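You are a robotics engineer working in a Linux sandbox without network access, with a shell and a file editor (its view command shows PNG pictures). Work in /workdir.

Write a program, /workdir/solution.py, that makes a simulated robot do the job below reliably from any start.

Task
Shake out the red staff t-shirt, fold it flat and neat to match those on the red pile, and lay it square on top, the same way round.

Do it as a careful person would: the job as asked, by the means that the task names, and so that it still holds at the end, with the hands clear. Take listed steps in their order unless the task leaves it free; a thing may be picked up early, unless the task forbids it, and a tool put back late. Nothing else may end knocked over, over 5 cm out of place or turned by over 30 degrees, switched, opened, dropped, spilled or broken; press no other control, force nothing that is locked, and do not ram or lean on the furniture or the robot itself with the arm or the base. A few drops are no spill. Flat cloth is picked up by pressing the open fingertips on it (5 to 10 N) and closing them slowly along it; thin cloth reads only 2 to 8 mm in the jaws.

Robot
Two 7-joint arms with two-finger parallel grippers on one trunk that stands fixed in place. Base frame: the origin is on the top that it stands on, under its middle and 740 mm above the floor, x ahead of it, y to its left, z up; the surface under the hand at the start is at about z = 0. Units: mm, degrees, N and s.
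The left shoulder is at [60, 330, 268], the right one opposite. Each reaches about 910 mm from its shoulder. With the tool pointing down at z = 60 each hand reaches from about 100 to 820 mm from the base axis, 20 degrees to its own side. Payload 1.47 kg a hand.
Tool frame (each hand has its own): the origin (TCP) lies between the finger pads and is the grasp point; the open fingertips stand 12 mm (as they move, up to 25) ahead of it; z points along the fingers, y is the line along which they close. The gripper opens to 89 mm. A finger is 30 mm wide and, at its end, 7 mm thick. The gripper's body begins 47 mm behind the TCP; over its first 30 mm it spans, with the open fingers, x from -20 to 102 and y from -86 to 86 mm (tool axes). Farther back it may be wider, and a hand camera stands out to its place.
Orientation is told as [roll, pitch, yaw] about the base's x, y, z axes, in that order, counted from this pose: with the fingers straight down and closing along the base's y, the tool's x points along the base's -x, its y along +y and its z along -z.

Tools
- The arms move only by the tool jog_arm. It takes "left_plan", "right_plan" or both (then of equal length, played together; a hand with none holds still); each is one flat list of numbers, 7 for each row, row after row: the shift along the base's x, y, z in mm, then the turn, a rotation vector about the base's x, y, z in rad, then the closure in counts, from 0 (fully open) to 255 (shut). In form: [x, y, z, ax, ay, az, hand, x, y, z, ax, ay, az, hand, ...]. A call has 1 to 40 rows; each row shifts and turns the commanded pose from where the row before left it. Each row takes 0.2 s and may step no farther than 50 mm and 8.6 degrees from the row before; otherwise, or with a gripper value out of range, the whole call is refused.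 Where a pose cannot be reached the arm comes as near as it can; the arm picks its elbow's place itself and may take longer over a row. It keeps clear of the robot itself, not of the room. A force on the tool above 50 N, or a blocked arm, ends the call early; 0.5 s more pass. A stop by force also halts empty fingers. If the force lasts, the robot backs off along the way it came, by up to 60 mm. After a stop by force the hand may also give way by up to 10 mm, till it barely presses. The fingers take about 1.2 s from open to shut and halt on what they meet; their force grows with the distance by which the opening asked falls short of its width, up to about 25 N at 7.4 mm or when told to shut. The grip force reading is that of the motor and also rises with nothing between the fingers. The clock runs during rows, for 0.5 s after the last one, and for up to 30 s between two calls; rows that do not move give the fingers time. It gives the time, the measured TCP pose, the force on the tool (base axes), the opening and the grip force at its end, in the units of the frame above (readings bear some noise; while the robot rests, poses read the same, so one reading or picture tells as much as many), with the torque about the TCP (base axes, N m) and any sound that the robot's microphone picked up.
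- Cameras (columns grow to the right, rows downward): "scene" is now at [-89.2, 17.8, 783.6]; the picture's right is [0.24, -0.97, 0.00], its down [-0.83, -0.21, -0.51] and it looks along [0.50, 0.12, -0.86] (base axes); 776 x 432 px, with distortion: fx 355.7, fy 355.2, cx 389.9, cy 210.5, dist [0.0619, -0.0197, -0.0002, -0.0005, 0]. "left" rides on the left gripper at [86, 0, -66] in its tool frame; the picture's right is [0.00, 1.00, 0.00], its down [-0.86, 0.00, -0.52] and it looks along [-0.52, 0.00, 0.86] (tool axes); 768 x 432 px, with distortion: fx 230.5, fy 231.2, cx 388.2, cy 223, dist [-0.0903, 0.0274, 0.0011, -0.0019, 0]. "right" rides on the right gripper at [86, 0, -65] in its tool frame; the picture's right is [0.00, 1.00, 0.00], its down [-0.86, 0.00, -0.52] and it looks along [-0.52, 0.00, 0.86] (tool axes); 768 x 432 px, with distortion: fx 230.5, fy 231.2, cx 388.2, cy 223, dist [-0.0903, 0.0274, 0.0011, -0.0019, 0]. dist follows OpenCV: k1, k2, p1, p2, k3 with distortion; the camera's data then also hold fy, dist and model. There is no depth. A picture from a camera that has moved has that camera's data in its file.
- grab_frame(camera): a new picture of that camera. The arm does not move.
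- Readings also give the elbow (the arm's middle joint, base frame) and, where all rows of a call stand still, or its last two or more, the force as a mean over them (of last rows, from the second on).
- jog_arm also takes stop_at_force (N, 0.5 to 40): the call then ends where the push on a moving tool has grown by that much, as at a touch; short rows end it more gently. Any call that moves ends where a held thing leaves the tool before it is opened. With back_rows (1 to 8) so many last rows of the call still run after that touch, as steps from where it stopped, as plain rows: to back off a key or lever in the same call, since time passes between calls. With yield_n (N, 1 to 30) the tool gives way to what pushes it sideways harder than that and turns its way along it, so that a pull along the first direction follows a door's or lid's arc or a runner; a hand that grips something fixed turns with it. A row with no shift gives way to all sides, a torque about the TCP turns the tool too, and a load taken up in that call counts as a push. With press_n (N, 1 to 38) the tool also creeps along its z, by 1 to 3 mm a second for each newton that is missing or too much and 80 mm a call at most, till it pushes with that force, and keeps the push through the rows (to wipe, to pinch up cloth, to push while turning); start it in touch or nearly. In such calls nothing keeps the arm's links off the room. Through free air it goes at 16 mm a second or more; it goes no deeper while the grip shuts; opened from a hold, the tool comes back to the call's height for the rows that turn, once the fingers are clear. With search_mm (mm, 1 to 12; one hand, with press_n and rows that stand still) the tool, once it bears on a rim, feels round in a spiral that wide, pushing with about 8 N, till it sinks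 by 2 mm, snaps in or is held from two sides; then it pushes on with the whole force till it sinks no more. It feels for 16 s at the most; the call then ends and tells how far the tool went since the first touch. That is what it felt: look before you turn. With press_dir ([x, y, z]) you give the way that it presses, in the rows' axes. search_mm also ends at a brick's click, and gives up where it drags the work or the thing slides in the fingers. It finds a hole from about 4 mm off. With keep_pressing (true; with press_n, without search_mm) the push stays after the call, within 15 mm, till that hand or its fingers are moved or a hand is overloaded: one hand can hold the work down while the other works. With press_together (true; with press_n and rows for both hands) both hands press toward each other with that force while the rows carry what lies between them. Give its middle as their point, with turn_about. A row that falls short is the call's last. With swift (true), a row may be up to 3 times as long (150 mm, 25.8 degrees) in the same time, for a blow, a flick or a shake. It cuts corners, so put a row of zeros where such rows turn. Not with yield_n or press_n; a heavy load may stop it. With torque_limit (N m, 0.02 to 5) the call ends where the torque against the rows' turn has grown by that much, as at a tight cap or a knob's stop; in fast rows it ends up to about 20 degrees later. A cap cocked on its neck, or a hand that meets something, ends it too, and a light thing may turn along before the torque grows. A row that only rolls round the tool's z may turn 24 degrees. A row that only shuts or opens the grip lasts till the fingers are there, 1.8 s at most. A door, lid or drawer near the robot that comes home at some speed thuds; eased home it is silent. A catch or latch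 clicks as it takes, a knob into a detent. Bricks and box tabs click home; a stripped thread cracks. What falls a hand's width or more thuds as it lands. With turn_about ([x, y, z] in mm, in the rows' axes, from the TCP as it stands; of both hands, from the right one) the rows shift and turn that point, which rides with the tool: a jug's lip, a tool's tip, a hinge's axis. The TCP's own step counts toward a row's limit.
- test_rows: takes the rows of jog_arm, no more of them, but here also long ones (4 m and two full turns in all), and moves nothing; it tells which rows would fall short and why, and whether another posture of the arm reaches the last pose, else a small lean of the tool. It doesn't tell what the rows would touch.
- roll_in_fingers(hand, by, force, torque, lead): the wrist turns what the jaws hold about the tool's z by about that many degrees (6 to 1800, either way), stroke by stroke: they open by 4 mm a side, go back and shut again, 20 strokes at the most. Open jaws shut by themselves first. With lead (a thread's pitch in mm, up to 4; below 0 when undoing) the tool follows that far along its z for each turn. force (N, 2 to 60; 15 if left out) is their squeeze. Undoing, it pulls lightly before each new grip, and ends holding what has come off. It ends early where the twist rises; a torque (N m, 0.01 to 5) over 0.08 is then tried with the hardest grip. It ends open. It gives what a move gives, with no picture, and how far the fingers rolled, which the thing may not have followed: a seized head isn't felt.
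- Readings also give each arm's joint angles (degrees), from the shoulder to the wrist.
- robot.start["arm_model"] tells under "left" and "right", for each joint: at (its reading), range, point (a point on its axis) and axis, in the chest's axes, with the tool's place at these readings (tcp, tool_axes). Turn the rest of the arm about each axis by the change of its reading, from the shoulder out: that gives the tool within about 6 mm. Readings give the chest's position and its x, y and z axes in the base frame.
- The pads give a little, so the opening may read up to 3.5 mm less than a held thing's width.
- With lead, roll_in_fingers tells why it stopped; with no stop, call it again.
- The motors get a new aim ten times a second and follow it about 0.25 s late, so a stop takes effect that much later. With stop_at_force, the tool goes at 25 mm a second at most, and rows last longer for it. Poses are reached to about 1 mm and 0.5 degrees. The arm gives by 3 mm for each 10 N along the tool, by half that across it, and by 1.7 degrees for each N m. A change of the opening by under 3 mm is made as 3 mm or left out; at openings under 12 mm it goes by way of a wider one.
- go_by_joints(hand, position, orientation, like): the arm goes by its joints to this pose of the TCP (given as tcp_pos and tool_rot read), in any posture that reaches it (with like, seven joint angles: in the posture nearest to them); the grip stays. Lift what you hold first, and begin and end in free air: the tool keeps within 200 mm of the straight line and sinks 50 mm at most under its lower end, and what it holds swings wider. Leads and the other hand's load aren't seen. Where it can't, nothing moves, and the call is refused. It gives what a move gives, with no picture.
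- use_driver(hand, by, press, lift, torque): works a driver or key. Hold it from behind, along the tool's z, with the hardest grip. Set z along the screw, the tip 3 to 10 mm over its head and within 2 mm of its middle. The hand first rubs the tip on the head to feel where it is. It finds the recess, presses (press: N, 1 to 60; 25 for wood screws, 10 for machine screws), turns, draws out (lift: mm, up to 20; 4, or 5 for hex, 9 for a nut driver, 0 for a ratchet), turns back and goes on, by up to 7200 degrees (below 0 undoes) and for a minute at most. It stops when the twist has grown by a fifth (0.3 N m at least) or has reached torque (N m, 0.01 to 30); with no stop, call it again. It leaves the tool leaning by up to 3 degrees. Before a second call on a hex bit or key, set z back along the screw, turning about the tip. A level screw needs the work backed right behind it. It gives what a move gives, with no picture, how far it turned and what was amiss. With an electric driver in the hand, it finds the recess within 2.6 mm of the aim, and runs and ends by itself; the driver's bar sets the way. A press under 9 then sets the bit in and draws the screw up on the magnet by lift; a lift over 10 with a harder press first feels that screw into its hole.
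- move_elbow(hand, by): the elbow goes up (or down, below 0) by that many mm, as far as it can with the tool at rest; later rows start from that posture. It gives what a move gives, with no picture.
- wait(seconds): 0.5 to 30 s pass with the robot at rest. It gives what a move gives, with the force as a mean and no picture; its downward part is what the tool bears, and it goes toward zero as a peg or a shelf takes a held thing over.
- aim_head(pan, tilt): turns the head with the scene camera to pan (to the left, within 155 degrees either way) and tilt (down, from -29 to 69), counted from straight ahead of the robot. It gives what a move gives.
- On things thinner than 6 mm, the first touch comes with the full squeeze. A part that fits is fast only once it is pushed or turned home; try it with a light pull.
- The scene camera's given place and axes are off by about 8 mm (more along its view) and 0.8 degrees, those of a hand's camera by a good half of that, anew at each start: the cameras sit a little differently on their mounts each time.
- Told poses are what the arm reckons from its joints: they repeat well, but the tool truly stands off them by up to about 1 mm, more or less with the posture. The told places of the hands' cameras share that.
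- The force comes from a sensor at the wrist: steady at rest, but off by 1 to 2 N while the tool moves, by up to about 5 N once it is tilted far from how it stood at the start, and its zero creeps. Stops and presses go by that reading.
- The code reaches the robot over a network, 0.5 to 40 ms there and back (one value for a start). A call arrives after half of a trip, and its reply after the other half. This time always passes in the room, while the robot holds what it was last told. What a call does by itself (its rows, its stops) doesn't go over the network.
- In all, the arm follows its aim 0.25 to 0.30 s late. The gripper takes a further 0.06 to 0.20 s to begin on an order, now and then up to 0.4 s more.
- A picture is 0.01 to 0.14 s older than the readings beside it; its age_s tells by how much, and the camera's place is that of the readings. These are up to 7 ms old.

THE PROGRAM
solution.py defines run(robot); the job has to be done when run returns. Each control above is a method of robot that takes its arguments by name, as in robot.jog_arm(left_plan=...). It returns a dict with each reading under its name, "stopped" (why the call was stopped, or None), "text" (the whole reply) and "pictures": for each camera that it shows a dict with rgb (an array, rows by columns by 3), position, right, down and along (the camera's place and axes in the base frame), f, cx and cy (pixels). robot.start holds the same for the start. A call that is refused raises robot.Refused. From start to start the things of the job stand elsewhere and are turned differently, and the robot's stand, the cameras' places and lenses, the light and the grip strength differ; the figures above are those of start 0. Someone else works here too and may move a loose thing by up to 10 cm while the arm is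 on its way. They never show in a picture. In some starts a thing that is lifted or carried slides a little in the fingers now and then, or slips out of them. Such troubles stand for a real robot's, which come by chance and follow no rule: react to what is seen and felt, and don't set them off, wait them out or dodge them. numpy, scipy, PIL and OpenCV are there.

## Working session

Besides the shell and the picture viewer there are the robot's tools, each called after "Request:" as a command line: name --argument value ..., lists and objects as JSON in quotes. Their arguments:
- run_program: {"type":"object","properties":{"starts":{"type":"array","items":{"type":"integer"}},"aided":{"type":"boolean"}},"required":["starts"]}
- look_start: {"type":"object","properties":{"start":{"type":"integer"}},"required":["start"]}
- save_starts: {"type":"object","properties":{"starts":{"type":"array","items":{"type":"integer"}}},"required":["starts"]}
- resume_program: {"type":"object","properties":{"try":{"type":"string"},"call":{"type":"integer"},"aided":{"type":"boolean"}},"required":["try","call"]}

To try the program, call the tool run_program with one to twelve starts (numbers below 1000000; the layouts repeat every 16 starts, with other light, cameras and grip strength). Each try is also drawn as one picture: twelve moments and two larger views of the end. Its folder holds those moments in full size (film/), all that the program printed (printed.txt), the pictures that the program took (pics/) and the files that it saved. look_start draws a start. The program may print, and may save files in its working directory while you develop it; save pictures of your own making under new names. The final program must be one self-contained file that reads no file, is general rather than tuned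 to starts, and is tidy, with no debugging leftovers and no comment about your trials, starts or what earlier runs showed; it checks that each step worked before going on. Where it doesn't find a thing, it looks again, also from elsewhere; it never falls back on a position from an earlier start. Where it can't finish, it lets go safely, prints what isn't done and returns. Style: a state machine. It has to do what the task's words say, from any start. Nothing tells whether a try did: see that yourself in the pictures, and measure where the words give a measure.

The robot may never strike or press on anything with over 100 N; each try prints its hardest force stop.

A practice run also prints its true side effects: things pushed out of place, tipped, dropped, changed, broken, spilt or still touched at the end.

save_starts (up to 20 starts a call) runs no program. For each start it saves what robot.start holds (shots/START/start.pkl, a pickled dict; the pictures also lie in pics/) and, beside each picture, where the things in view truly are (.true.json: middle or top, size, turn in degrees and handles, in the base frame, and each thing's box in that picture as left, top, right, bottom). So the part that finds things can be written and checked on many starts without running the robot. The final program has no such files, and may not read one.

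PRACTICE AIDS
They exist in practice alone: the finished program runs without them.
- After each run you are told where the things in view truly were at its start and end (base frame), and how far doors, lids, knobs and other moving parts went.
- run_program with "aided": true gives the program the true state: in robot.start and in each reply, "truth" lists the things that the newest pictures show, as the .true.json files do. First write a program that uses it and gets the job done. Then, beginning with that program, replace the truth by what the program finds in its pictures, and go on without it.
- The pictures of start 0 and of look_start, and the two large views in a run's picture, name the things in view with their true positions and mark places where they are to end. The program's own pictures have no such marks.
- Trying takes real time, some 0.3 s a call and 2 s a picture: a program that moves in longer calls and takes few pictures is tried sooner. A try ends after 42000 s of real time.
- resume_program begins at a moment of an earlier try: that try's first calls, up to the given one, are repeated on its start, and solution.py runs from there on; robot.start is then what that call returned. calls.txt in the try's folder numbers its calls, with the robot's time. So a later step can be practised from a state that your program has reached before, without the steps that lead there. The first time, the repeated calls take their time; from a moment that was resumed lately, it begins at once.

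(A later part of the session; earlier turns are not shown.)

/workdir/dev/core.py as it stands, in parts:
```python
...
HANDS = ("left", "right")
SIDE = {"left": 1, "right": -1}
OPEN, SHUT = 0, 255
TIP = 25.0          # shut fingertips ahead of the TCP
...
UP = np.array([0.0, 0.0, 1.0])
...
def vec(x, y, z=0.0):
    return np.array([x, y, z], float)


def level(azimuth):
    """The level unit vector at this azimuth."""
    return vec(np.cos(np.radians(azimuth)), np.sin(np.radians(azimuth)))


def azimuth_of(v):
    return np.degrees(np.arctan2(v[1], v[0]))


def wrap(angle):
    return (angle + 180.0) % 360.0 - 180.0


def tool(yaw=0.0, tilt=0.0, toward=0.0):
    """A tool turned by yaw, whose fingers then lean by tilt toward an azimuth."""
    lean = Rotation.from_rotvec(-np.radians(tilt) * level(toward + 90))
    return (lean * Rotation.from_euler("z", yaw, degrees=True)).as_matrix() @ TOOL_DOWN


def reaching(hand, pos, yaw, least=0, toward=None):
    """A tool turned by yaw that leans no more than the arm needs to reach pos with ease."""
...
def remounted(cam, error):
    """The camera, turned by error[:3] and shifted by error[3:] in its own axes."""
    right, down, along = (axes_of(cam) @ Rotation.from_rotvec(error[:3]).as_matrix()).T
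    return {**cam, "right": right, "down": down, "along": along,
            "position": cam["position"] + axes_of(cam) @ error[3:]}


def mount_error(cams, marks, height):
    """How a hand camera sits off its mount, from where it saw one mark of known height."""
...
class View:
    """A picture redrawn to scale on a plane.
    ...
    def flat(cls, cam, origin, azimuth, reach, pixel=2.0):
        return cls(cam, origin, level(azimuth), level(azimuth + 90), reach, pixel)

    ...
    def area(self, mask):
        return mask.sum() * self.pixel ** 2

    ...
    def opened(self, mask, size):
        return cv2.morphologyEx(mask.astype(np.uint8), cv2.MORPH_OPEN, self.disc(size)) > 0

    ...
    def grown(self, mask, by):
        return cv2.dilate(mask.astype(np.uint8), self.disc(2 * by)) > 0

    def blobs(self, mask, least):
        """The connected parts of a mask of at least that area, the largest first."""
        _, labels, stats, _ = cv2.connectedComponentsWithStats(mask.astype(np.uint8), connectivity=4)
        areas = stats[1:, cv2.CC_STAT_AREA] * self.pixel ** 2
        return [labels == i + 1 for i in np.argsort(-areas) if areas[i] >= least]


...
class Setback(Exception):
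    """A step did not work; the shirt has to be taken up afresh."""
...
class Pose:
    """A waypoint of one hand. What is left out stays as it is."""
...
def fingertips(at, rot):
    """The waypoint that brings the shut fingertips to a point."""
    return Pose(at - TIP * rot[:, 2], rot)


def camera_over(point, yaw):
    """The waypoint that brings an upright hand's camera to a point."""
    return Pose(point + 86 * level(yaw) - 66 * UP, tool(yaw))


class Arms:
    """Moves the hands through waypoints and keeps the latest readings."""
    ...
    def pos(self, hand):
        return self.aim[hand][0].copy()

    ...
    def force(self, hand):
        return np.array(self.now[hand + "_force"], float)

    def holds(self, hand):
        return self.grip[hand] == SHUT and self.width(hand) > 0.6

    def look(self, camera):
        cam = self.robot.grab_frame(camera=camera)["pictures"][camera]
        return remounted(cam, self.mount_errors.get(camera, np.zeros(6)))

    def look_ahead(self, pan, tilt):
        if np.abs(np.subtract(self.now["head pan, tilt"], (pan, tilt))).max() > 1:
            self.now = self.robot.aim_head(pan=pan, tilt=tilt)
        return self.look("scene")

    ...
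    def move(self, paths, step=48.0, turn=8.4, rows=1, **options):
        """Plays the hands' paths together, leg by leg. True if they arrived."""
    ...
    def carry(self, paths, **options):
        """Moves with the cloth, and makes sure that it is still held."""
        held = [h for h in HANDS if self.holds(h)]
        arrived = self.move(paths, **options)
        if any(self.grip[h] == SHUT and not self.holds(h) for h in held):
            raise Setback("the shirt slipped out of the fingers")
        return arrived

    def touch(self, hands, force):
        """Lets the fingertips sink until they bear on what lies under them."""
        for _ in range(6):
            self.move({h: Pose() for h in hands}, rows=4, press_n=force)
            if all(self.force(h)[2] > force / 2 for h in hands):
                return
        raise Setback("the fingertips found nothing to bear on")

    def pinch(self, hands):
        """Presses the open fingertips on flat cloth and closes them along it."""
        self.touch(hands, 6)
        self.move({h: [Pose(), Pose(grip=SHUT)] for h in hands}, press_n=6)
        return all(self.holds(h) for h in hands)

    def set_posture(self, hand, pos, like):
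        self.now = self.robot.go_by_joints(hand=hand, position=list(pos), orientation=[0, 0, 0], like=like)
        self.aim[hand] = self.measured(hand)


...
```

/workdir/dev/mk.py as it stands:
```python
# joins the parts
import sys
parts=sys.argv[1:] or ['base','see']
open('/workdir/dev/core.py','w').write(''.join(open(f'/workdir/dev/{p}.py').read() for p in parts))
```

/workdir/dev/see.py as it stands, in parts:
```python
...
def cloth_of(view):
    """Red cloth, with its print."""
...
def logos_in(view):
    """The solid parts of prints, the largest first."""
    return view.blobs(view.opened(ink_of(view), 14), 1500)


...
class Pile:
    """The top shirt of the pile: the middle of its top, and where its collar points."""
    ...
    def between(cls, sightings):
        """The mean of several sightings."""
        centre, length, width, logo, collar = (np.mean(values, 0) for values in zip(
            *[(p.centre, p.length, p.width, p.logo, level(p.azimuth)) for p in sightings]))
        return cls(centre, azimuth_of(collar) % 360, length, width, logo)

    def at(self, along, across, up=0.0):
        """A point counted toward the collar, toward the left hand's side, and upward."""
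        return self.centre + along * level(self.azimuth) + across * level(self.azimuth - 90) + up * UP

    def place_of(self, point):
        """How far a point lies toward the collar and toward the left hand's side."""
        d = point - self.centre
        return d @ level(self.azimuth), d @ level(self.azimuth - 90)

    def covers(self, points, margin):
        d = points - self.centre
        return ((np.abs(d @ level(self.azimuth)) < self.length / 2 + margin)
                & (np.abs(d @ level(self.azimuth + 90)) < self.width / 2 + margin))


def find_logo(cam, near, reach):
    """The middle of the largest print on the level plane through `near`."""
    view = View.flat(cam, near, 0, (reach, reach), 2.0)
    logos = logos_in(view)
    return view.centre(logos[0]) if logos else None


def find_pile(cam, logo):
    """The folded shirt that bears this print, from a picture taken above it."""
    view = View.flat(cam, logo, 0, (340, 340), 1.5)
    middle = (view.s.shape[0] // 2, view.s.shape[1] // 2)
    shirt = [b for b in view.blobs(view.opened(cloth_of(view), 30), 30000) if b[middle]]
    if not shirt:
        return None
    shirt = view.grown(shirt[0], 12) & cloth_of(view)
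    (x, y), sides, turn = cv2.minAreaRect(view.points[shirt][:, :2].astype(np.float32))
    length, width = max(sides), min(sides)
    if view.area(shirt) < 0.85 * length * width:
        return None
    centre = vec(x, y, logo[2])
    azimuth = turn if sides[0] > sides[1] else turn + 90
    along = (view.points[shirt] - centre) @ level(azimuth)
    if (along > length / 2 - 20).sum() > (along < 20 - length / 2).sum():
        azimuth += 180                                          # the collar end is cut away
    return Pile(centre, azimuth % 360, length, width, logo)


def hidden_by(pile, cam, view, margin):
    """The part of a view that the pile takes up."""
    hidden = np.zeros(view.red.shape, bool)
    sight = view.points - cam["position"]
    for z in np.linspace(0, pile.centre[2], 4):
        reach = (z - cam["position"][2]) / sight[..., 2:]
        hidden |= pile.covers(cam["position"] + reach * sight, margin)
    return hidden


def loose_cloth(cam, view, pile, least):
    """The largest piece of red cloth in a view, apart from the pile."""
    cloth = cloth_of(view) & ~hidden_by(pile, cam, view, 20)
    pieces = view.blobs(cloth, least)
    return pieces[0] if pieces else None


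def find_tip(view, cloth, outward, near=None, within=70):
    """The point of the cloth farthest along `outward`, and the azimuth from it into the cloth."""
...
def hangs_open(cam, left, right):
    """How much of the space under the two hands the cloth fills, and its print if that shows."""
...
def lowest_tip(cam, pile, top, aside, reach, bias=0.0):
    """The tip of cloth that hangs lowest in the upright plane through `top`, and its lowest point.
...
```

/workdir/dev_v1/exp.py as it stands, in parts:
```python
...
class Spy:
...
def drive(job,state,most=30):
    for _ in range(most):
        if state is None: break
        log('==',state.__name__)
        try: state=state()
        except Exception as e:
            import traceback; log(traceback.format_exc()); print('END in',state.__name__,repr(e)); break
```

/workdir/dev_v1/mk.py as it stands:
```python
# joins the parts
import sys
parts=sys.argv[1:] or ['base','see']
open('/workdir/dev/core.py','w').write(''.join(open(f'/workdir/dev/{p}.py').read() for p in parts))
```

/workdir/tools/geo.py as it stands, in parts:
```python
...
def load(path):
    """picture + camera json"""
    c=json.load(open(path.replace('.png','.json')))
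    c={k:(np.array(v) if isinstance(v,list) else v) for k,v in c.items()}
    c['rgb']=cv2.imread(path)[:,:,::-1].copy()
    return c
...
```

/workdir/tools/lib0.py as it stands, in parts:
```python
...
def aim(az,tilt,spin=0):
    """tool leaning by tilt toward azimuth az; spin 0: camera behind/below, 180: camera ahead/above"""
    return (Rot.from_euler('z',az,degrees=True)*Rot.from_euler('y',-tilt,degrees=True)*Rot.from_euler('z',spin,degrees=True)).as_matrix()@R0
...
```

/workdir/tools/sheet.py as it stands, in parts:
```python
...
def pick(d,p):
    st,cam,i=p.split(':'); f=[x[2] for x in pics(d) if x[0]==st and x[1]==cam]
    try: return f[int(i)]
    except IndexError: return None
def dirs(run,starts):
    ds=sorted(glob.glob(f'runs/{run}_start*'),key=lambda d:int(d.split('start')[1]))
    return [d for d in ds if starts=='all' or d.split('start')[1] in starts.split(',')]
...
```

View /workdir/viz/a.png

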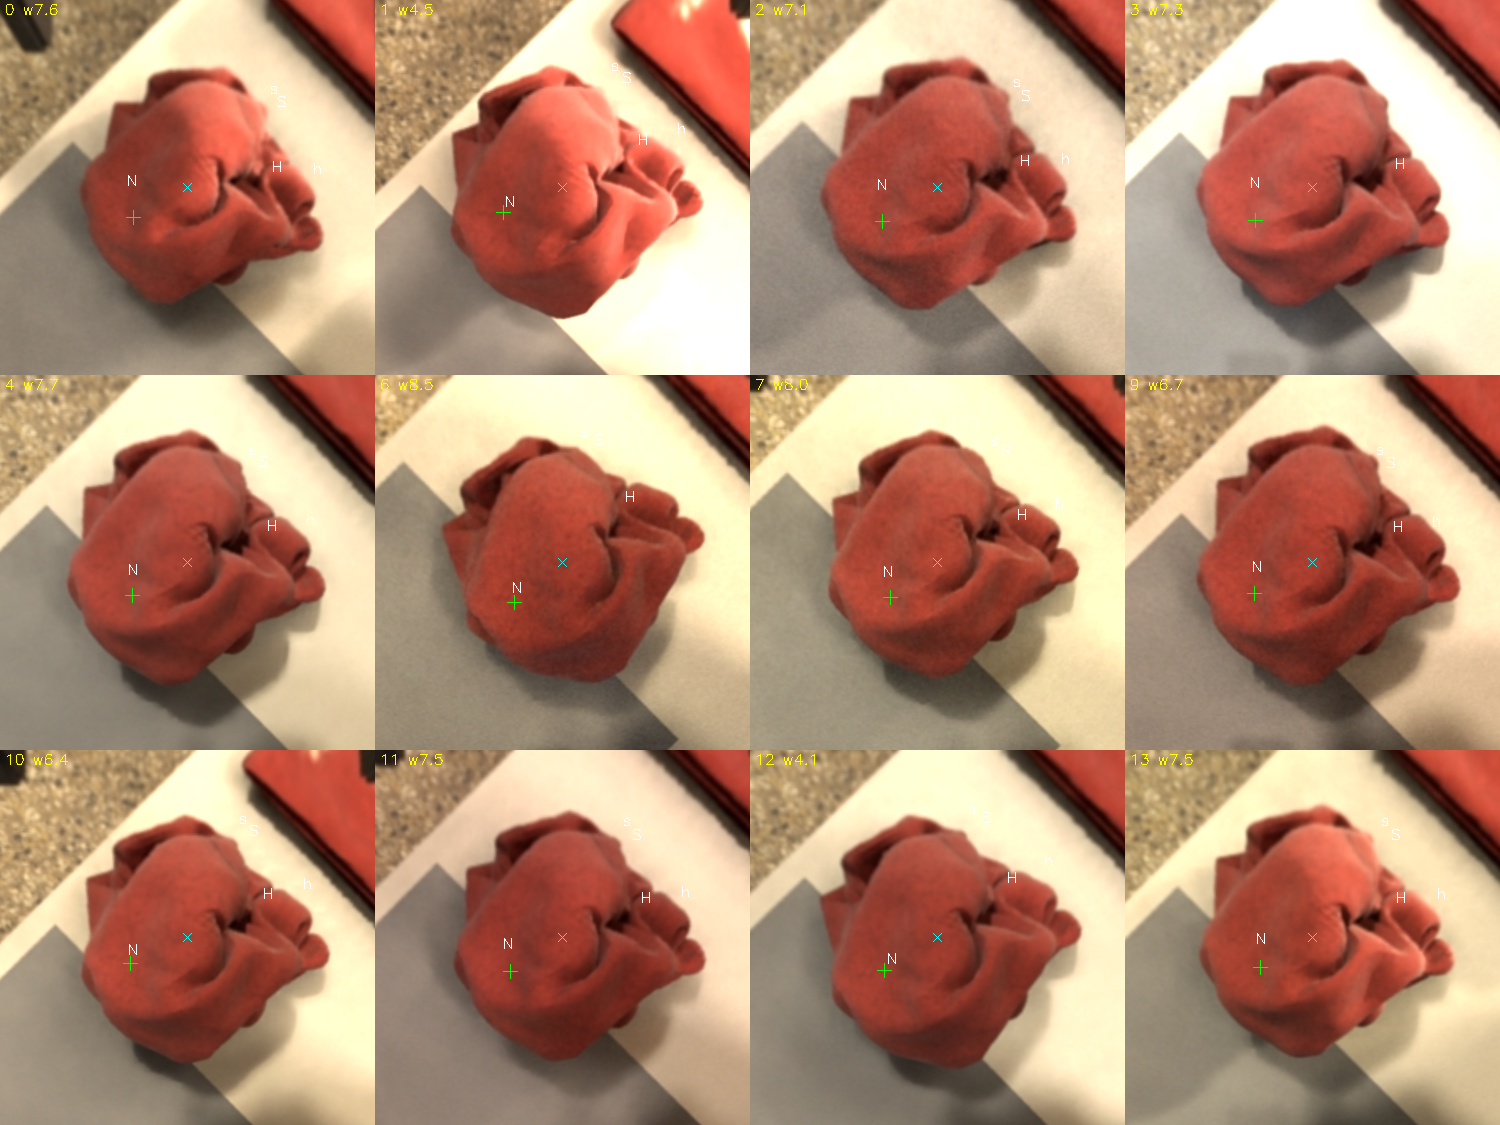

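```bash
cd /workdir && cp -r dev dev_v2 && python - <<'E'
s=open('dev/see.py').read()
s=s.replace('''    def covers(self, points, margin):''','''    def shifted(self, before, after):
        """The pile after the move that two sightings by one camera show."""
        turn = wrap(after.azimuth - before.azimuth)
        logo = self.logo + after.logo - before.logo
        centre = logo + Rotation.from_euler("z", turn, degrees=True).apply(self.centre - self.logo)
        return Pile(centre, (self.azimuth + turn) % 360, self.length, self.width, logo)

    def covers(self, points, margin):''')
old=s[s.index('def find_pile'):s.index('def hidden_by')]
new='''def shirt_around(cam, logo):
    """The folded shirt that bears this print."""
    view = View.flat(cam, logo, 0, (340, 340), 1.5)
    middle = (view.s.shape[0] // 2, view.s.shape[1] // 2)
    shirt = [b for b in view.blobs(view.opened(cloth_of(view), 30), 30000) if b[middle]]
    if not shirt:
        return None
    shirt = view.grown(shirt[0], 12) & cloth_of(view)
    (x, y), sides, turn = cv2.minAreaRect(view.points[shirt][:, :2].astype(np.float32))
    length, width = max(sides), min(sides)
    if view.area(shirt) < 0.85 * length * width:
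        return None
    centre = vec(x, y, logo[2])
    azimuth = turn if sides[0] > sides[1] else turn + 90
    if (logo - centre) @ level(azimuth) > 0:                    # the print lies toward the folded end
        azimuth += 180
    return Pile(centre, azimuth % 360, length, width, logo)


def find_pile(cam, near, reach):
    """The folded shirt on the level plane through `near`."""
    view = View.flat(cam, near, 0, (reach, reach), 2.0)
    shirts = (shirt_around(cam, view.centre(logo)) for logo in logos_in(view))
    return next((shirt for shirt in shirts if shirt is not None), None)


'''
s=s.replace(old,new)
s=s.replace('''/ sight[..., 2:]
''','''/ np.minimum(sight[..., 2:], -1.0)
''')
open('dev/see.py','w').write(s)
E
cat > dev/job.py <<'E'


# ----------------------------------------------------------------- the job

PARK = {"left": vec(280, 330, 380), "right": vec(330, -420, 380)}
ELBOW_OUT = [50, -45, -25, 122, -18, 100, -150]
TABLE_GAZES = ((0, 55), (-35, 50), (35, 50))
CURTAIN_GAZE = (0, 36)
BEFORE_PINCH = 27.0     # height of the TCP over flat cloth at which open fingertips are about to touch it
MOST_SETBACKS = 6


def note(*a): pass
VAR = {}


class Job:
    """Each state is a method that returns the next state."""

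    def __init__(self, robot):
        self.arms = Arms(robot)
        self.pile = None
        self.sighting = None        # the pile as the head's camera last saw it
        self.gaze = TABLE_GAZES[0]
        self.span = None            # distance between the hands at which the cloth is about to be taut
        self.shoulder = None        # where the shirt can be taken up again while it lies flat
        self.corner_tries = 0

    # ---- shared steps

    def both(self, waypoints, **options):
        """Carries the shirt along waypoints(hand, side)."""
        return self.arms.carry({h: waypoints(h, SIDE[h]) for h in HANDS}, **options)

    def park(self):
        arms = self.arms
        arms.move({h: [Pose(arms.pos(h) + max(0, 250 - arms.pos(h)[2]) * UP, grip=OPEN),
                       Pose(rot=tool(60 * SIDE[h])) if arms.turned(h) else Pose(),
                       Pose(PARK[h], tool())] for h in HANDS})

    def let_go(self, away, grip=120):
        arms = self.arms
        arms.move({h: [Pose(grip=grip), Pose(arms.pos(h) + away)] for h in HANDS})

    def stretch(self, most, pull=2.5):
        """Parts the hands until the cloth between them is taut. Gives their distance."""
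        arms = self.arms
        line = arms.pos("left") - arms.pos("right")
        span = np.linalg.norm(line)
        line /= span

        def tension():
            return (arms.force("right") - arms.force("left")) @ line / 2
        while span < most and tension() < pull:
            step = 14 if tension() > 0.6 or 370 < span < 480 else 30
            span += step
            self.both(lambda h, s: Pose(arms.pos(h) + s * step / 2 * line))
        return span

    # ---- finding the pile

    def follow_pile(self):
        """Looks whether the pile has been shifted, and keeps track of it. True if it has."""
        before = self.sighting
        now = find_pile(self.arms.look_ahead(*self.gaze), before.logo, 220)
        note("follow", now and (np.round(now.logo - before.logo), round(now.azimuth - before.azimuth, 1),
                                round(now.length - before.length), round(now.width - before.width)))
        if now is None or max(abs(now.length - before.length), abs(now.width - before.width)) > 20:
            return False
        if np.linalg.norm(now.logo - before.logo) < 4 and abs(wrap(now.azimuth - before.azimuth)) < 2:
            return False
        self.pile, self.sighting = self.pile.shifted(before, now), now
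        return True

    def survey(self):
        """Finds the pile, feels its height, and learns on it how the right hand's camera sits."""
        arms = self.arms
        for hand in HANDS:
            if abs(arms.now[hand + "_joint angles"][0] - ELBOW_OUT[0]) > 50:
                arms.set_posture(hand, PARK[hand], ELBOW_OUT)
        self.park()
        for self.gaze in TABLE_GAZES:
            rough = find_pile(arms.look_ahead(*self.gaze), vec(450, 0, 35), 550)
            if rough is not None:
                break
        else:
            raise Setback("the pile is not in sight")
        cams = []
        for along, across, up, turn in ((0, 110, 340, 90), (-130, 0, 300, 0), (-60, -60, 300, -90), (-110, 50, 220, 45)):
            arms.move({"right": camera_over(rough.at(along, across, up), wrap(rough.azimuth) + turn)})
            cams.append(arms.look("right"))
        arms.move({"right": Pose(rough.at(0, 0, 50), grip=SHUT)})
        arms.touch(["right"], 4)
        near = vec(*rough.logo[:2], arms.pos("right")[2] - TIP)
        self.park()
        marks = [find_logo(cam, near, 150) for cam in cams]
        if any(mark is None or np.linalg.norm(mark - near) > 50 for mark in marks):
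            raise Setback("the pile was not where it had been seen")
        arms.mount_errors.pop("right", None)
        error = mount_error(cams, marks, near[2])
        sightings = [find_pile(remounted(cam, error), near, 150) for cam in cams[:2]]
        if None in sightings:
            raise Setback("the pile could not be measured")
        self.pile, self.sighting = Pile.between(sightings), rough
        note("pile", self.pile, "error", np.round(error * [57, 57, 57, 1, 1, 1], 2))
        if self.follow_pile():
            self.pile = None
            raise Setback("the pile was shifted while it was measured")
        arms.mount_errors["right"] = error
        return self.grab

    # ---- opening the shirt

    def find_heap(self, cam):
        """The middle of the loose shirt, and a spot halfway to its rim on the side away from the pile."""
        view = View.flat(cam, vec(400, 0, 55), 0, (330, 520), 3.0)
        heap = loose_cloth(cam, view, self.pile, 8000)
        if heap is None:
            return None
        middle = view.centre(heap)
        away = level(azimuth_of(middle - self.pile.centre) - 6)
        spot = middle + 0.55 * ((view.points[heap] - middle) @ away).max() * away
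        inner = view.points[~view.grown(~heap, 15)]
        return (middle, inner[np.argmin(np.linalg.norm(inner - spot, axis=1))]) if len(inner) else None

    def grab(self):
        """Takes the heap by its top."""
        arms = self.arms
        found = next(filter(None, (self.find_heap(arms.look_ahead(*gaze)) for gaze in TABLE_GAZES)), None)
        for height in (VAR.get("z", 98), 65, 35):
            if found is not None:
                arms.move({"right": Pose(vec(*found[0][:2], 300), tool(0, -5), OPEN)})
                found = self.find_heap(arms.look("right"))
            if found is None:
                raise Setback("the shirt is not in sight")
            spot = found[1]
            note("heap", found[0].round(), spot.round())
            arms.move({"right": [Pose(vec(*spot[:2], 200), tool()), Pose(vec(*spot[:2], height)), Pose(grip=SHUT)]})
            if arms.holds("right"):
                return self.first_corner
        raise Setback("the heap could not be gripped")

    def take_shoulder(self):
        """Takes up the flat shirt again beside its neck."""
        arms, spot = self.arms, self.shoulder
        self.shoulder = None
        arms.move({"right": [Pose(spot + 200 * UP, tool(), 150), Pose(spot + BEFORE_PINCH * UP)]})
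        if not arms.pinch(["right"]):
            raise Setback("the shoulder could not be pinched")
        return self.first_corner

    def take_tip(self, hand, tip, outward):
        """Looks closely at a tip of the cloth that lies on the table, and pinches it.

        The cloth leaves the fingers on the side of the hand's camera.
        """
        arms, inward = self.arms, outward + 180

        def facing():
            return tool(180 * SIDE[hand] + np.clip(wrap(inward), -60, 20))
        for _ in range(2):
            arms.carry({hand: Pose(tip - 15 * level(inward) + 120 * UP, facing(), 80)})
            view = View.flat(arms.look(hand), tip, 0, (130, 130), 1.5)
            found = find_tip(view, cloth_of(view), outward, tip)
            if found is None:
                break
            tip, inward = found
            note("tip", tip.round(), round(inward))
            spot = vec(*(tip + 22 * level(inward))[:2], BEFORE_PINCH)
            arms.carry({hand: [Pose(spot + 40 * UP, facing()), Pose(spot)]})
            if arms.pinch([hand]):
                return
        raise Setback("a corner could not be pinched")

    def trailing_tip(self, outward):
        """The tip of the cloth on the table that lies farthest toward that azimuth."""
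        cam = self.arms.look_ahead(*TABLE_GAZES[0])
        view = View.flat(cam, vec(330, 0, 5), 0, (210, 230), 2.0)
        cloth = loose_cloth(cam, view, self.pile, 2000)
        found = None if cloth is None else find_tip(view, cloth, outward)
        if found is None:
            raise Setback("no corner came to lie on the table")
        note("trailing", found[0].round(), round(found[1]))
        return found[0]

    def first_corner(self):
        """The shirt hangs from the right hand. Its lowest tip is drawn over the table for the left to take."""
        arms, heading = self.arms, -48
        top = vec(290, 40, 800)
        arms.carry({"right": [Pose(vec(*arms.pos("right")[:2], 400)), Pose(vec(300, 40, 500), tool()),
                              Pose(top, tool(0, 70, 45)), Pose()],
                    "left": [Pose(), Pose(vec(260, 400, 300), tool()),
                             Pose(vec(260, 400, 150), tool(0, 50, -80), 80), Pose()]}, rows=[1, 1, 1, 3])
        found = lowest_tip(arms.look("left"), self.pile, top + vec(15, 15), level(0), 200)
        if found is None:
            raise Setback("the shirt does not hang from the hand")
        length = np.clip(top[2] - found[1], 400, 740)
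        note("hang", found[0].round(), round(length))
        start = vec(225, 85, length + 15)
        end = start + 370 * level(heading) - 225 * UP
        arms.carry({"right": [Pose(p, reaching("right", p, 0, least)) for p, least in
                              ((start + 40 * UP, 50), (start, 45), (end, 10))],
                    "left": [Pose(vec(280, 350, 250), tool()), Pose(), Pose(rot=tool(90))]})
        self.take_tip("left", self.trailing_tip(heading + 180), heading + 180)
        self.span = length - 100
        arms.carry({"left": Pose(vec(300, 100, 250)), "right": Pose(vec(400, -220, 480))})
        self.corner_tries = 0
        return self.second_corner

    def second_corner(self):
        """The shirt hangs stretched between the hands. The right one changes over to its lowest tip."""
        arms, span = self.arms, self.span

        def curtain(x, left_y, z):
            ends = {"left": vec(x, left_y, z), "right": vec(x, left_y - np.sqrt(span ** 2 - 50 ** 2), z + 50)}
            return {h: Pose(ends[h], reaching(h, ends[h], yaw)) for h, yaw in zip(HANDS, (90, 0))}
        arms.carry(curtain(440, span / 2, 620))
        span = self.stretch(820) - 15
        left = arms.pos("left")
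        found = lowest_tip(arms.look_ahead(*CURTAIN_GAZE), self.pile, vec(425, 0, 700), level(90), 450, bias=0.6)
        note("curtain", round(span), found and (found[0].round(), "depth", round(left[2] - found[0][2])))
        if found is None or left[2] - found[0][2] < 220:
            raise Setback("no corner hangs down between the hands")
        depth, aside = left[2] - found[0][2], np.clip(left[1] - found[0][1], 120, 300)
        path = [curtain(x, aside, depth + z) for x, z in ((240, 90), (195, 30), (260, -10), (520, -185))]
        self.both(lambda h, s: [poses[h] for poses in path])
        tip = self.trailing_tip(155)
        drop = self.pile.at(0, 0, 100)
        arms.carry({"right": [Pose(drop), Pose(grip=60), Pose(drop + vec(-40, 0, 130), tool(-100))]})
        self.take_tip("right", tip, 155)
        self.corner_tries += 1
        return self.shake_out

    def shake_out(self):
        """Holds the shirt up, shakes it, and sees whether it hangs open from its hem."""
        arms = self.arms
        arms.carry({"left": [Pose(vec(400, 200, 350), tool(90, 10)), Pose(vec(330, 178, 760), tool(70, 55))],
                    "right": [Pose(vec(330, -130, 350), tool(-120, 10)), Pose(vec(330, -178, 760), tool(-70, 55))]})
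        self.span = self.stretch(500)
        up = {h: arms.pos(h) for h in HANDS}
        self.both(lambda h, s: [Pose(up[h] - 110 * UP), Pose(), Pose(up[h]), Pose()] * 2, step=150, swift=True)
        fill, front = hangs_open(arms.look_ahead(*CURTAIN_GAZE), up["left"], up["right"])
        note("open", round(self.span), round(fill, 2), front)
        if self.span < 500 and fill > 0.9:
            return self.spread
        if self.corner_tries >= 2:
            raise Setback("the shirt would not hang open")
        self.span -= 10
        return self.second_corner

    # ---- folding

    def abreast(self, middle, half, turn, path, **options):
        """Carries the shirt along the pile's length, one hand on each side of the line `middle`.

        The path gives (along, up) of the fingertips: once for both, or the left's and then the right's.
        """
        def waypoints(hand, side):
            places = [p[:2] if hand == "left" else p[-2:] for p in path]
            tips = [self.pile.at(along, middle + side * half, up) for along, up in places]
            yaw = wrap(self.pile.azimuth + 180) + side * turn
            return [fingertips(tip, reaching(hand, tip + TIP * UP, yaw)) for tip in tips]
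        self.both(waypoints, **options)

    def look_down(self, along, across):
        """A picture of the shirt from above. The left hand waits beside it."""
        pile, yaw = self.pile, wrap(self.pile.azimuth + 90)
        self.arms.move({"right": camera_over(pile.at(along, across, 330), yaw),
                        "left": Pose(pile.at(-110, 430, 170))})
        return self.arms.look("right")

    def pinch_pair(self, spots, yaws, grip):
        arms = self.arms
        arms.move({h: [Pose(vec(*spots[h][:2], 200), tool(yaws[h]), grip), Pose(spots[h] + BEFORE_PINCH * UP)] for h in HANDS})
        if not arms.pinch(HANDS):
            self.let_go(100 * UP, grip)
            raise Setback("the flat shirt could not be pinched")
        self.shoulder = None

    def spread(self):
        """Lays the shirt half on the pile, with its top tucked under and its hem over the table's edge."""
        table, half = -self.pile.centre[2], self.span / 2 - 4
        self.abreast(400, half, 70, [(-150, 640)])
        self.follow_pile()
        self.abreast(136, half, 70, [(0, 680), (45, 670), (55, 625), (180, 520), (160, 488),
                                     (-298, 61, -298, 81), (-323, 30 + table, -323, 21)], step=40)
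        self.let_go(120 * UP, 100)
        return self.fold_in_half

    def fold_in_half(self):
        """Lifts the shirt by its waist and lays it down doubled, with the chest on top."""
        pile, table = self.pile, -self.pile.centre[2]
        logo = find_logo(self.look_down(0, 170), pile.at(10, 125), 150)
        if logo is None:
            self.shoulder = pile.at(60, 250, table)
            raise Setback("the shirt lies on its face")
        along, across = pile.place_of(logo)
        note("spread logo", round(along), round(across))
        self.shoulder = pile.at(along + 60, across - 120)
        near, far = across + 198, max(across - 208, 30 - pile.width / 2)
        self.pinch_pair({"left": pile.at(along - 124, near, table), "right": pile.at(along - 124, far)},
                        {h: wrap(pile.azimuth + 180) + 90 * SIDE[h] for h in HANDS}, 110)
        middle = 115 + (near + far) / 2 - across
        self.abreast(middle, (near - far) / 2, 90, [(-38, 160), (62, 400)])
        half = self.stretch(480, pull=1.8) / 2 - 3
        note("half", round(half))
        self.abreast(middle, half, 90,
                     [(197, 401), (197, 356, 192, 356), (167, 311, 132, 311), (-103, 46, -138, 46), (-163, 16 + table, -163, 16)], step=35)
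        self.let_go(100 * UP - 30 * level(pile.azimuth))
        return self.fold_sides

    def fold_sides(self):
        """Lifts the doubled shirt along one side's fold, and lays it on the pile, the other side tucked under."""
        pile, table = self.pile, -self.pile.centre[2]
        cam = self.look_down(-10, 240)
        logo = find_logo(cam, pile.at(-60, 115, 8), 120)
        if logo is None:
            raise Setback("the doubled shirt does not show its print")
        along, across = pile.place_of(logo)
        self.shoulder = pile.at(along + 205, across - 80, 5)
        line = across + 136
        view = View.flat(cam, pile.at(0, line, table + 10), pile.azimuth, (260, 12), 1.5)
        strips = view.blobs(view.opened(view.red, 6), 5000)
        if not strips:
            raise Setback("the doubled shirt does not lie flat")
        cloth = view.s[strips[0]]
        ends = {"left": cloth.min() + 30, "right": min(cloth.max() - 25, cloth.min() + 272)}
        note("sheet logo", round(along), round(across), "ends", round(cloth.min()), round(cloth.max()))
        yaws = {"left": wrap(pile.azimuth + 180), "right": wrap(pile.azimuth)}
        self.pinch_pair({h: pile.at(ends[h], line, table + 7) for h in HANDS}, yaws, 85)

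        def sideways(path, **options):
            def waypoint(hand, along, across, up, lean):
                tip = self.pile.at(along + ends[hand] - ends["left"], across, up)
                return fingertips(tip, reaching(hand, tip + TIP * UP, yaws[hand], lean, pile.azimuth + 90))
            self.both(lambda h, s: [waypoint(h, *place) for place in path], **options)
        sideways([(-135, 200, 200, 0), (-135, 170, 450, 0), (-200, 260, 520, 0), (-330, 350, 520, 0)])
        self.follow_pile()
        sideways([(-200, 240, 530, 0), (-114, 130, 530, 0), (-114, 92, 530, 0), (-114, 70, 483, 0), (-114, -73, 362, 0),
                  (-114, -165, 272, 0), (-118, -110, 258, 0), (-134, 72, 88, 20), (-137, 119, 18, 30)], step=35)
        self.let_go(60 * UP + 50 * level(pile.azimuth - 90), 150)
        return self.inspect

    def inspect(self):
        pile = self.pile
        self.arms.move({"left": Pose(pile.at(-150, 400, 250), tool(46), OPEN),
                        "right": Pose(pile.at(60, 200, 250), grip=OPEN)})
        self.arms.move({"right": camera_over(pile.at(0, 110, 360), wrap(pile.azimuth + 90))})
        note("packet", find_pile(self.arms.look("right"), pile.logo + 16 * UP, 150))
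        self.arms.move({"right": camera_over(pile.at(-150, 0, 300), wrap(pile.azimuth))})
        note("packet", find_pile(self.arms.look("right"), pile.logo + 16 * UP, 150))
        self.park()
        self.arms.look_ahead(-15, 52)
E
python - <<'E'
s=open('/workdir/dev/arms.py').read()
s=s.replace('''    def holds(self, hand):''','''    def turned(self, hand):
        """Whether the hand is turned far from straight ahead."""
        return self.aim[hand][1][1, 1] < 0

    def holds(self, hand):''')
open('/workdir/dev/arms.py','w').write(s)
E
cat > solution.py <<'E'
import sys,os,re
sys.path[:0]=['/workdir/dev','/workdir/tools']
import core
from x import *
core.note=log
def run(robot):
    n=int(re.search(r'start(\d+)',os.getcwd()).group(1))
    core.VAR['z']=104 if (n//16)%2 else 98
    j=Job(Spy(robot)); drive(j,j.survey,12)
E
python dev/mk.py base see arms job; grep -n "def which" -A8 tools/lib0.py
cat > dev/t3.py <<'E'
import sys; sys.path[:0]=['/workdir/tools','/workdir/dev']
from sheet import *
import time
for d in dirs('022','all'):
    t=time.time()
    a=find_pile(load(pick(d,'survey:scene:0')),vec(450,0,35),550); t=time.time()-t
    b=find_pile(load(pick(d,'grab:scene:0')),a.logo,220)
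    print(d[-7:],round(t,1),a.centre.round(),round(a.azimuth,1),round(a.length),round(a.width),b and ((b.logo-a.logo).round(1),round(b.azimuth-a.azimuth,1),round(b.length-a.length),round(b.width-a.width)))
E
python dev/t3.py
```

```text
88:def which(robot):
89-    import pickle
90-    for i in range(16):
91-        d=pickle.load(open(f'/workdir/shots/{i}/start.pkl','rb'))
92-        if np.linalg.norm(np.subtract(d['left_tcp_pos'],robot.start['left_tcp_pos']))<2 and np.linalg.norm(np.subtract(d['right_tcp_pos'],robot.start['right_tcp_pos']))<2: return i
93-def V(*a): return np.array(a,float)
94-def dirv(a): return V(np.cos(np.radians(a)),np.sin(np.radians(a)),0)
95-def pitch(t,yaw,az=0): return (Rot.from_rotvec(-np.radians(t)*dirv(az+90))*Rot.from_euler('z',yaw,degrees=True)).as_matrix()@R0
96-SH={'left':V(60,330,268),'right':V(60,-330,268)}
_start0 0.1 [ 509. -186.   35.] 227.0 348 285 (array([-1.2,  0.7,  0. ]), -0.6, -2, 0)
_start1 0.1 [ 572. -217.   35.] 227.1 355 293 (array([-1.2,  0.7,  0. ]), -0.4, 1, 0)
_start2 0.1 [ 552. -248.   35.] 227.4 351 290 (array([ 0.4, -0. ,  0. ]), 0.7, -1, 0)
_start3 0.1 [ 466. -253.   35.] 227.2 346 285 (array([ 0.1, -0. ,  0. ]), -0.5, 0, 1)
_start4 0.1 [ 517. -188.   35.] 226.7 350 286 (array([-0.6,  0.5,  0. ]), 0.0, -1, 0)
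_start6 0.1 [ 547. -185.   35.] 227.1 357 294 (array([-1.2,  0.6,  0. ]), -0.2, -1, -1)
_start7 0.1 [ 511. -200.   35.] 225.0 350 287 (array([-0.4,  0.5,  0. ]), 0.0, 0, 0)
_start9 0.1 [ 463. -279.   35.] 226.1 352 293 (array([-0.2,  0.1,  0. ]), -0.1, 0, 0)
start10 0.1 [ 494. -222.   35.] 226.8 349 287 (array([-1.,  1.,  0.]), -0.8, 0, -1)
start11 0.1 [ 529. -188.   35.] 226.4 347 287 (array([-1.5,  0.8,  0. ]), -0.3, 0, -2)
start12 0.1 [ 576. -241.   35.] 226.8 350 294 (array([-0.9,  0.7,  0. ]), -0.4, 0, 0)
start13 0.1 [ 466. -265.   35.] 225.0 357 292 (array([-0.3,  0.5,  0. ]), 1.1, -2, 2)
```

```bash
cd /workdir && python - <<'E'
s=open('dev/job.py').read()
s=s.replace('''        arms.mount_errors.pop("right", None)
''','')
s=s.replace('''        cams = []
        for along''','''        arms.mount_errors.clear()
        cams = []
        for along''')
open('dev/job.py','w').write(s)
E
python dev/mk.py base see arms job
cat > solution.py <<'E'
import sys,os,re
sys.path[:0]=['/workdir/dev','/workdir/tools']
import core
from x import *
core.note=log
def run(robot):
    m=re.search(r'start(\d+)',os.getcwd()); n=int(m.group(1)) if m else int(robot.start['pictures']['scene']['position'][2]*10)
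    core.VAR['z']=104 if (n//16)%2 else 98
    log('var',os.getcwd(),core.VAR)
    j=Job(Spy(robot)); drive(j,j.survey,12)
E
```

```text
(no output)
```

Request:
run_program --starts '[0,1,2,6,9,12,21,24,30,31,22,19]' --aided true

```text
start 0: the program ran to its end; ended at 133 s after 77 calls; force stops 0; side effects: staff shirt is still touched; picture: runs/023_start0/film.png
truly, at the start (base frame, mm): red staff t-shirt middle [350.0, 86.0, 46.0], its own corners (two of the hem, then the upper outer ends) [[355.0, -21.0, 2.0], [357.0, 16.0, 1.0], [428.0, 18.0, 30.0], [416.0, 12.0, 4.0]], the middle of its top edge [344.0, 148.0, 80.0], 12% lying open; folded staff t-shirt middle [538.0, -194.0, 29.0], turned 136.0 degrees; folded staff t-shirt middle [537.0, -201.0, 9.0], turned 134.0 degrees
truly, at the end (base frame, mm): red staff t-shirt middle [250.0, 4.0, 170.0], its own corners (two of the hem, then the upper outer ends) [[335.0, -25.0, 4.0], [250.0, 134.0, 168.0], [154.0, 68.0, 200.0], [383.0, -157.0, 41.0]], the middle of its top edge [193.0, 105.0, 53.0], 12% lying open
END in fold_in_half Setback('the shirt slipped out of the fingers')

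start 1: the program ran to its end; ended at 124 s after 71 calls; force stops 0; side effects: none; picture: runs/023_start1/film.png
truly, at the start (base frame, mm): red staff t-shirt middle [433.0, 37.0, 46.0], its own corners (two of the hem, then the upper outer ends) [[473.0, -62.0, 2.0], [463.0, -27.0, 1.0], [530.0, -2.0, 30.0], [519.0, -12.0, 4.0]], the middle of its top edge [406.0, 94.0, 79.0], 12% lying open; folded staff t-shirt middle [574.0, -229.0, 29.0], turned 136.0 degrees; folded staff t-shirt middle [573.0, -236.0, 9.0], turned 134.0 degrees; laundry basket middle [322.0, -499.0, 45.0], turned 135.0 degrees
truly, at the end (base frame, mm): red staff t-shirt middle [506.0, -99.0, 11.0], its own corners (two of the hem, then the upper outer ends) [[809.0, -94.0, -132.0], [514.0, 177.0, -168.0], [288.0, -70.0, 11.0], [517.0, -380.0, 46.0]], the middle of its top edge [456.0, -143.0, 10.0], 45% lying open; folded staff t-shirt middle [574.0, -229.0, 29.0], turned 136.0 degrees; folded staff t-shirt middle [573.0, -236.0, 9.0], turned 134.0 degrees
END in fold_in_half Setback('the flat shirt could not be pinched')

start 2: the program ran to its end; ended at 175 s after 94 calls; force stops 0; side effects: none; picture: runs/023_start2/film.png
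truly, at the start (base frame, mm): red staff t-shirt middle [337.0, 5.0, 46.0], its own corners (two of the hem, then the upper outer ends) [[350.0, -101.0, 2.0], [349.0, -64.0, 1.0], [420.0, -58.0, 30.0], [408.0, -65.0, 4.0]], the middle of its top edge [327.0, 66.0, 80.0], 12% lying open; folded staff t-shirt middle [538.0, -265.0, 29.0], turned 136.0 degrees; folded staff t-shirt middle [537.0, -272.0, 9.0], turned 134.0 degrees
truly, at the end (base frame, mm): red staff t-shirt middle [549.0, -252.0, 53.0], its own corners (two of the hem, then the upper outer ends) [[458.0, -341.0, 40.0], [412.0, -281.0, 45.0], [539.0, -315.0, 54.0], [495.0, -274.0, 40.0]], the middle of its top edge [428.0, -377.0, 41.0], 28% lying open; laundry basket middle [286.0, -534.0, 45.0], turned 135.0 degrees; folded staff t-shirt middle [538.0, -265.0, 29.0], turned 136.0 degrees

start 6: the program ran to its end; ended at 129 s after 77 calls; force stops 0; side effects: staff shirt is still touched; picture: runs/023_start6/film.png
truly, at the start (base frame, mm): red staff t-shirt middle [303.0, 53.0, 47.0], its own corners (two of the hem, then the upper outer ends) [[366.0, -34.0, 2.0], [347.0, -2.0, 1.0], [406.0, 39.0, 30.0], [399.0, 26.0, 4.0]], the middle of its top edge [264.0, 101.0, 81.0], 12% lying open; folded staff t-shirt middle [538.0, -194.0, 29.0], turned 136.0 degrees; folded staff t-shirt middle [537.0, -201.0, 9.0], turned 134.0 degrees
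truly, at the end (base frame, mm): red staff t-shirt middle [352.0, -6.0, 561.0], its own corners (two of the hem, then the upper outer ends) [[355.0, 117.0, 570.0], [352.0, 240.0, 691.0], [344.0, -244.0, 723.0], [382.0, -5.0, 193.0]], the middle of its top edge [363.0, -241.0, 473.0], 12% lying open
END in shake_out Setback('the shirt would not hang open')

start 9: the program ran to its end; ended at 176 s after 93 calls; force stops 0; side effects: none; picture: runs/023_start9/film.png
truly, at the start (base frame, mm): red staff t-shirt middle [287.0, 7.0, 46.0], its own corners (two of the hem, then the upper outer ends) [[311.0, -97.0, 2.0], [307.0, -61.0, 1.0], [377.0, -46.0, 30.0], [365.0, -55.0, 4.0]], the middle of its top edge [270.0, 67.0, 80.0], 12% lying open; folded staff t-shirt middle [467.0, -265.0, 29.0], turned 136.0 degrees; folded staff t-shirt middle [467.0, -272.0, 9.0], turned 134.0 degrees; laundry basket middle [216.0, -534.0, 45.0], turned 135.0 degrees
truly, at the end (base frame, mm): red staff t-shirt middle [471.0, -260.0, 51.0], its own corners (two of the hem, then the upper outer ends) [[390.0, -368.0, 41.0], [314.0, -326.0, 41.0], [445.0, -321.0, 55.0], [404.0, -273.0, 40.0]], the middle of its top edge [343.0, -380.0, 41.0], 29% lying open; laundry basket middle [216.0, -534.0, 45.0], turned 135.0 degrees; folded staff t-shirt middle [468.0, -265.0, 29.0], turned 136.0 degrees; folded staff t-shirt middle [467.0, -272.0, 9.0], turned 134.0 degrees

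start 12: the program ran to its end; ended at 128 s after 68 calls; force stops 0; side effects: none; picture: runs/023_start12/film.png
truly, at the start (base frame, mm): red staff t-shirt middle [375.0, 44.0, 46.0], its own corners (two of the hem, then the upper outer ends) [[430.0, -48.0, 2.0], [415.0, -14.0, 1.0], [477.0, 21.0, 30.0], [469.0, 9.0, 4.0]], the middle of its top edge [341.0, 95.0, 80.0], 12% lying open; folded staff t-shirt middle [574.0, -229.0, 29.0], turned 136.0 degrees; folded staff t-shirt middle [573.0, -236.0, 9.0], turned 134.0 degrees
truly, at the end (base frame, mm): red staff t-shirt middle [518.0, -96.0, 7.0], its own corners (two of the hem, then the upper outer ends) [[806.0, -98.0, -146.0], [572.0, 122.0, -194.0], [312.0, -36.0, 1.0], [522.0, -368.0, 59.0]], the middle of its top edge [433.0, -160.0, 2.0], 44% lying open; folded staff t-shirt middle [574.0, -229.0, 29.0], turned 136.0 degrees; folded staff t-shirt middle [573.0, -236.0, 9.0], turned 134.0 degrees
END in fold_in_half Setback('the flat shirt could not be pinched')

start 21: the program ran to its end; ended at 187 s after 95 calls; force stops 0; side effects: none; picture: runs/023_start21/film.png
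truly, at the start (base frame, mm): red staff t-shirt middle [344.0, 85.0, 46.0], its own corners (two of the hem, then the upper outer ends) [[350.0, -22.0, 2.0], [352.0, 15.0, 1.0], [423.0, 17.0, 30.0], [411.0, 11.0, 4.0]], the middle of its top edge [338.0, 146.0, 80.0], 12% lying open; folded staff t-shirt middle [538.0, -194.0, 29.0], turned 136.0 degrees; folded staff t-shirt middle [537.0, -201.0, 9.0], turned 134.0 degrees; laundry basket middle [286.0, -463.0, 45.0], turned 135.0 degrees
truly, at the end (base frame, mm): red staff t-shirt middle [543.0, -187.0, 52.0], its own corners (two of the hem, then the upper outer ends) [[476.0, -314.0, 41.0], [405.0, -204.0, 49.0], [493.0, -255.0, 44.0], [480.0, -186.0, 40.0]], the middle of its top edge [421.0, -319.0, 41.0], 29% lying open; laundry basket middle [286.0, -463.0, 45.0], turned 135.0 degrees

start 24: the program ran to its end; ended at 173 s after 93 calls; force stops 0; side effects: none; picture: runs/023_start24/film.png
truly, at the start (base frame, mm): red staff t-shirt middle [327.0, 61.0, 46.0], its own corners (two of the hem, then the upper outer ends) [[332.0, -46.0, 2.0], [334.0, -9.0, 1.0], [406.0, -8.0, 30.0], [393.0, -14.0, 4.0]], the middle of its top edge [321.0, 122.0, 80.0], 12% lying open; folded staff t-shirt middle [538.0, -194.0, 29.0], turned 136.0 degrees; folded staff t-shirt middle [537.0, -201.0, 9.0], turned 134.0 degrees; laundry basket middle [286.0, -463.0, 45.0], turned 135.0 degrees
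truly, at the end (base frame, mm): red staff t-shirt middle [533.0, -196.0, 52.0], its own corners (two of the hem, then the upper outer ends) [[452.0, -327.0, 41.0], [430.0, -214.0, 61.0], [511.0, -253.0, 54.0], [450.0, -215.0, 40.0]], the middle of its top edge [394.0, -316.0, 36.0], 29% lying open; laundry basket middle [286.0, -463.0, 45.0], turned 135.0 degrees

start 30: the program ran to its end; ended at 66 s after 42 calls; force stops 0; side effects: staff shirt is still touched; picture: runs/023_start30/film.png
truly, at the start (base frame, mm): red staff t-shirt middle [348.0, 88.0, 46.0], its own corners (two of the hem, then the upper outer ends) [[379.0, -15.0, 2.0], [372.0, 21.0, 1.0], [441.0, 41.0, 30.0], [430.0, 32.0, 4.0]], the middle of its top edge [327.0, 146.0, 81.0], 12% lying open; folded staff t-shirt middle [538.0, -194.0, 29.0], turned 136.0 degrees; folded staff t-shirt middle [537.0, -201.0, 9.0], turned 134.0 degrees; laundry basket middle [286.0, -463.0, 45.0], turned 135.0 degrees
truly, at the end (base frame, mm): red staff t-shirt middle [431.0, 283.0, 186.0], its own corners (two of the hem, then the upper outer ends) [[431.0, 588.0, 259.0], [446.0, 319.0, 598.0], [354.0, 324.0, 192.0], [372.0, 139.0, 9.0]], the middle of its top edge [353.0, 175.0, 4.0], 15% lying open
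END in second_corner Setback('the shirt slipped out of the fingers')

start 31: the program ran to its end; ended at 188 s after 96 calls; force stops 0; side effects: none; picture: runs/023_start31/film.png
truly, at the start (base frame, mm): red staff t-shirt middle [334.0, 57.0, 46.0], its own corners (two of the hem, then the upper outer ends) [[352.0, -49.0, 2.0], [350.0, -12.0, 1.0], [421.0, -1.0, 30.0], [408.0, -9.0, 4.0]], the middle of its top edge [320.0, 117.0, 80.0], 12% lying open; folded staff t-shirt middle [538.0, -194.0, 29.0], turned 136.0 degrees; folded staff t-shirt middle [537.0, -201.0, 9.0], turned 134.0 degrees
truly, at the end (base frame, mm): red staff t-shirt middle [546.0, -191.0, 52.0], its own corners (two of the hem, then the upper outer ends) [[459.0, -267.0, 41.0], [392.0, -229.0, 42.0], [539.0, -248.0, 56.0], [479.0, -233.0, 40.0]], the middle of its top edge [424.0, -329.0, 41.0], 29% lying open; laundry basket middle [286.0, -463.0, 45.0], turned 135.0 degrees

start 22: the program ran to its end; ended at 128 s after 75 calls; force stops 0; side effects: staff shirt is still touched; picture: runs/023_start22/film.png
truly, at the start (base frame, mm): red staff t-shirt middle [303.0, 53.0, 47.0], its own corners (two of the hem, then the upper outer ends) [[366.0, -34.0, 2.0], [347.0, -2.0, 1.0], [406.0, 39.0, 30.0], [399.0, 26.0, 4.0]], the middle of its top edge [264.0, 101.0, 81.0], 12% lying open; folded staff t-shirt middle [538.0, -194.0, 29.0], turned 136.0 degrees; folded staff t-shirt middle [537.0, -201.0, 9.0], turned 134.0 degrees
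truly, at the end (base frame, mm): red staff t-shirt middle [353.0, -94.0, 541.0], its own corners (two of the hem, then the upper outer ends) [[344.0, 167.0, 508.0], [340.0, 139.0, 742.0], [285.0, -195.0, 520.0], [437.0, -228.0, 321.0]], the middle of its top edge [359.0, -215.0, 389.0], 13% lying open
END in shake_out Setback('the shirt would not hang open')

start 19: the program ran to its end; ended at 184 s after 98 calls; force stops 0; side effects: none; picture: runs/023_start19/film.png
truly, at the start (base frame, mm): red staff t-shirt middle [275.0, 6.0, 46.0], its own corners (two of the hem, then the upper outer ends) [[284.0, -100.0, 2.0], [285.0, -64.0, 1.0], [356.0, -60.0, 30.0], [343.0, -67.0, 4.0]], the middle of its top edge [268.0, 68.0, 80.0], 12% lying open; folded staff t-shirt middle [467.0, -265.0, 29.0], turned 136.0 degrees; folded staff t-shirt middle [467.0, -272.0, 9.0], turned 134.0 degrees; laundry basket middle [216.0, -534.0, 45.0], turned 135.0 degrees
truly, at the end (base frame, mm): red staff t-shirt middle [475.0, -256.0, 52.0], its own corners (two of the hem, then the upper outer ends) [[387.0, -340.0, 41.0], [316.0, -309.0, 40.0], [440.0, -317.0, 56.0], [393.0, -266.0, 42.0]], the middle of its top edge [335.0, -373.0, 41.0], 29% lying open; laundry basket middle [216.0, -534.0, 45.0], turned 135.0 degrees; folded staff t-shirt middle [468.0, -265.0, 29.0], turned 136.0 degrees; folded staff t-shirt middle [467.0, -272.0, 9.0], turned 134.0 degrees
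```

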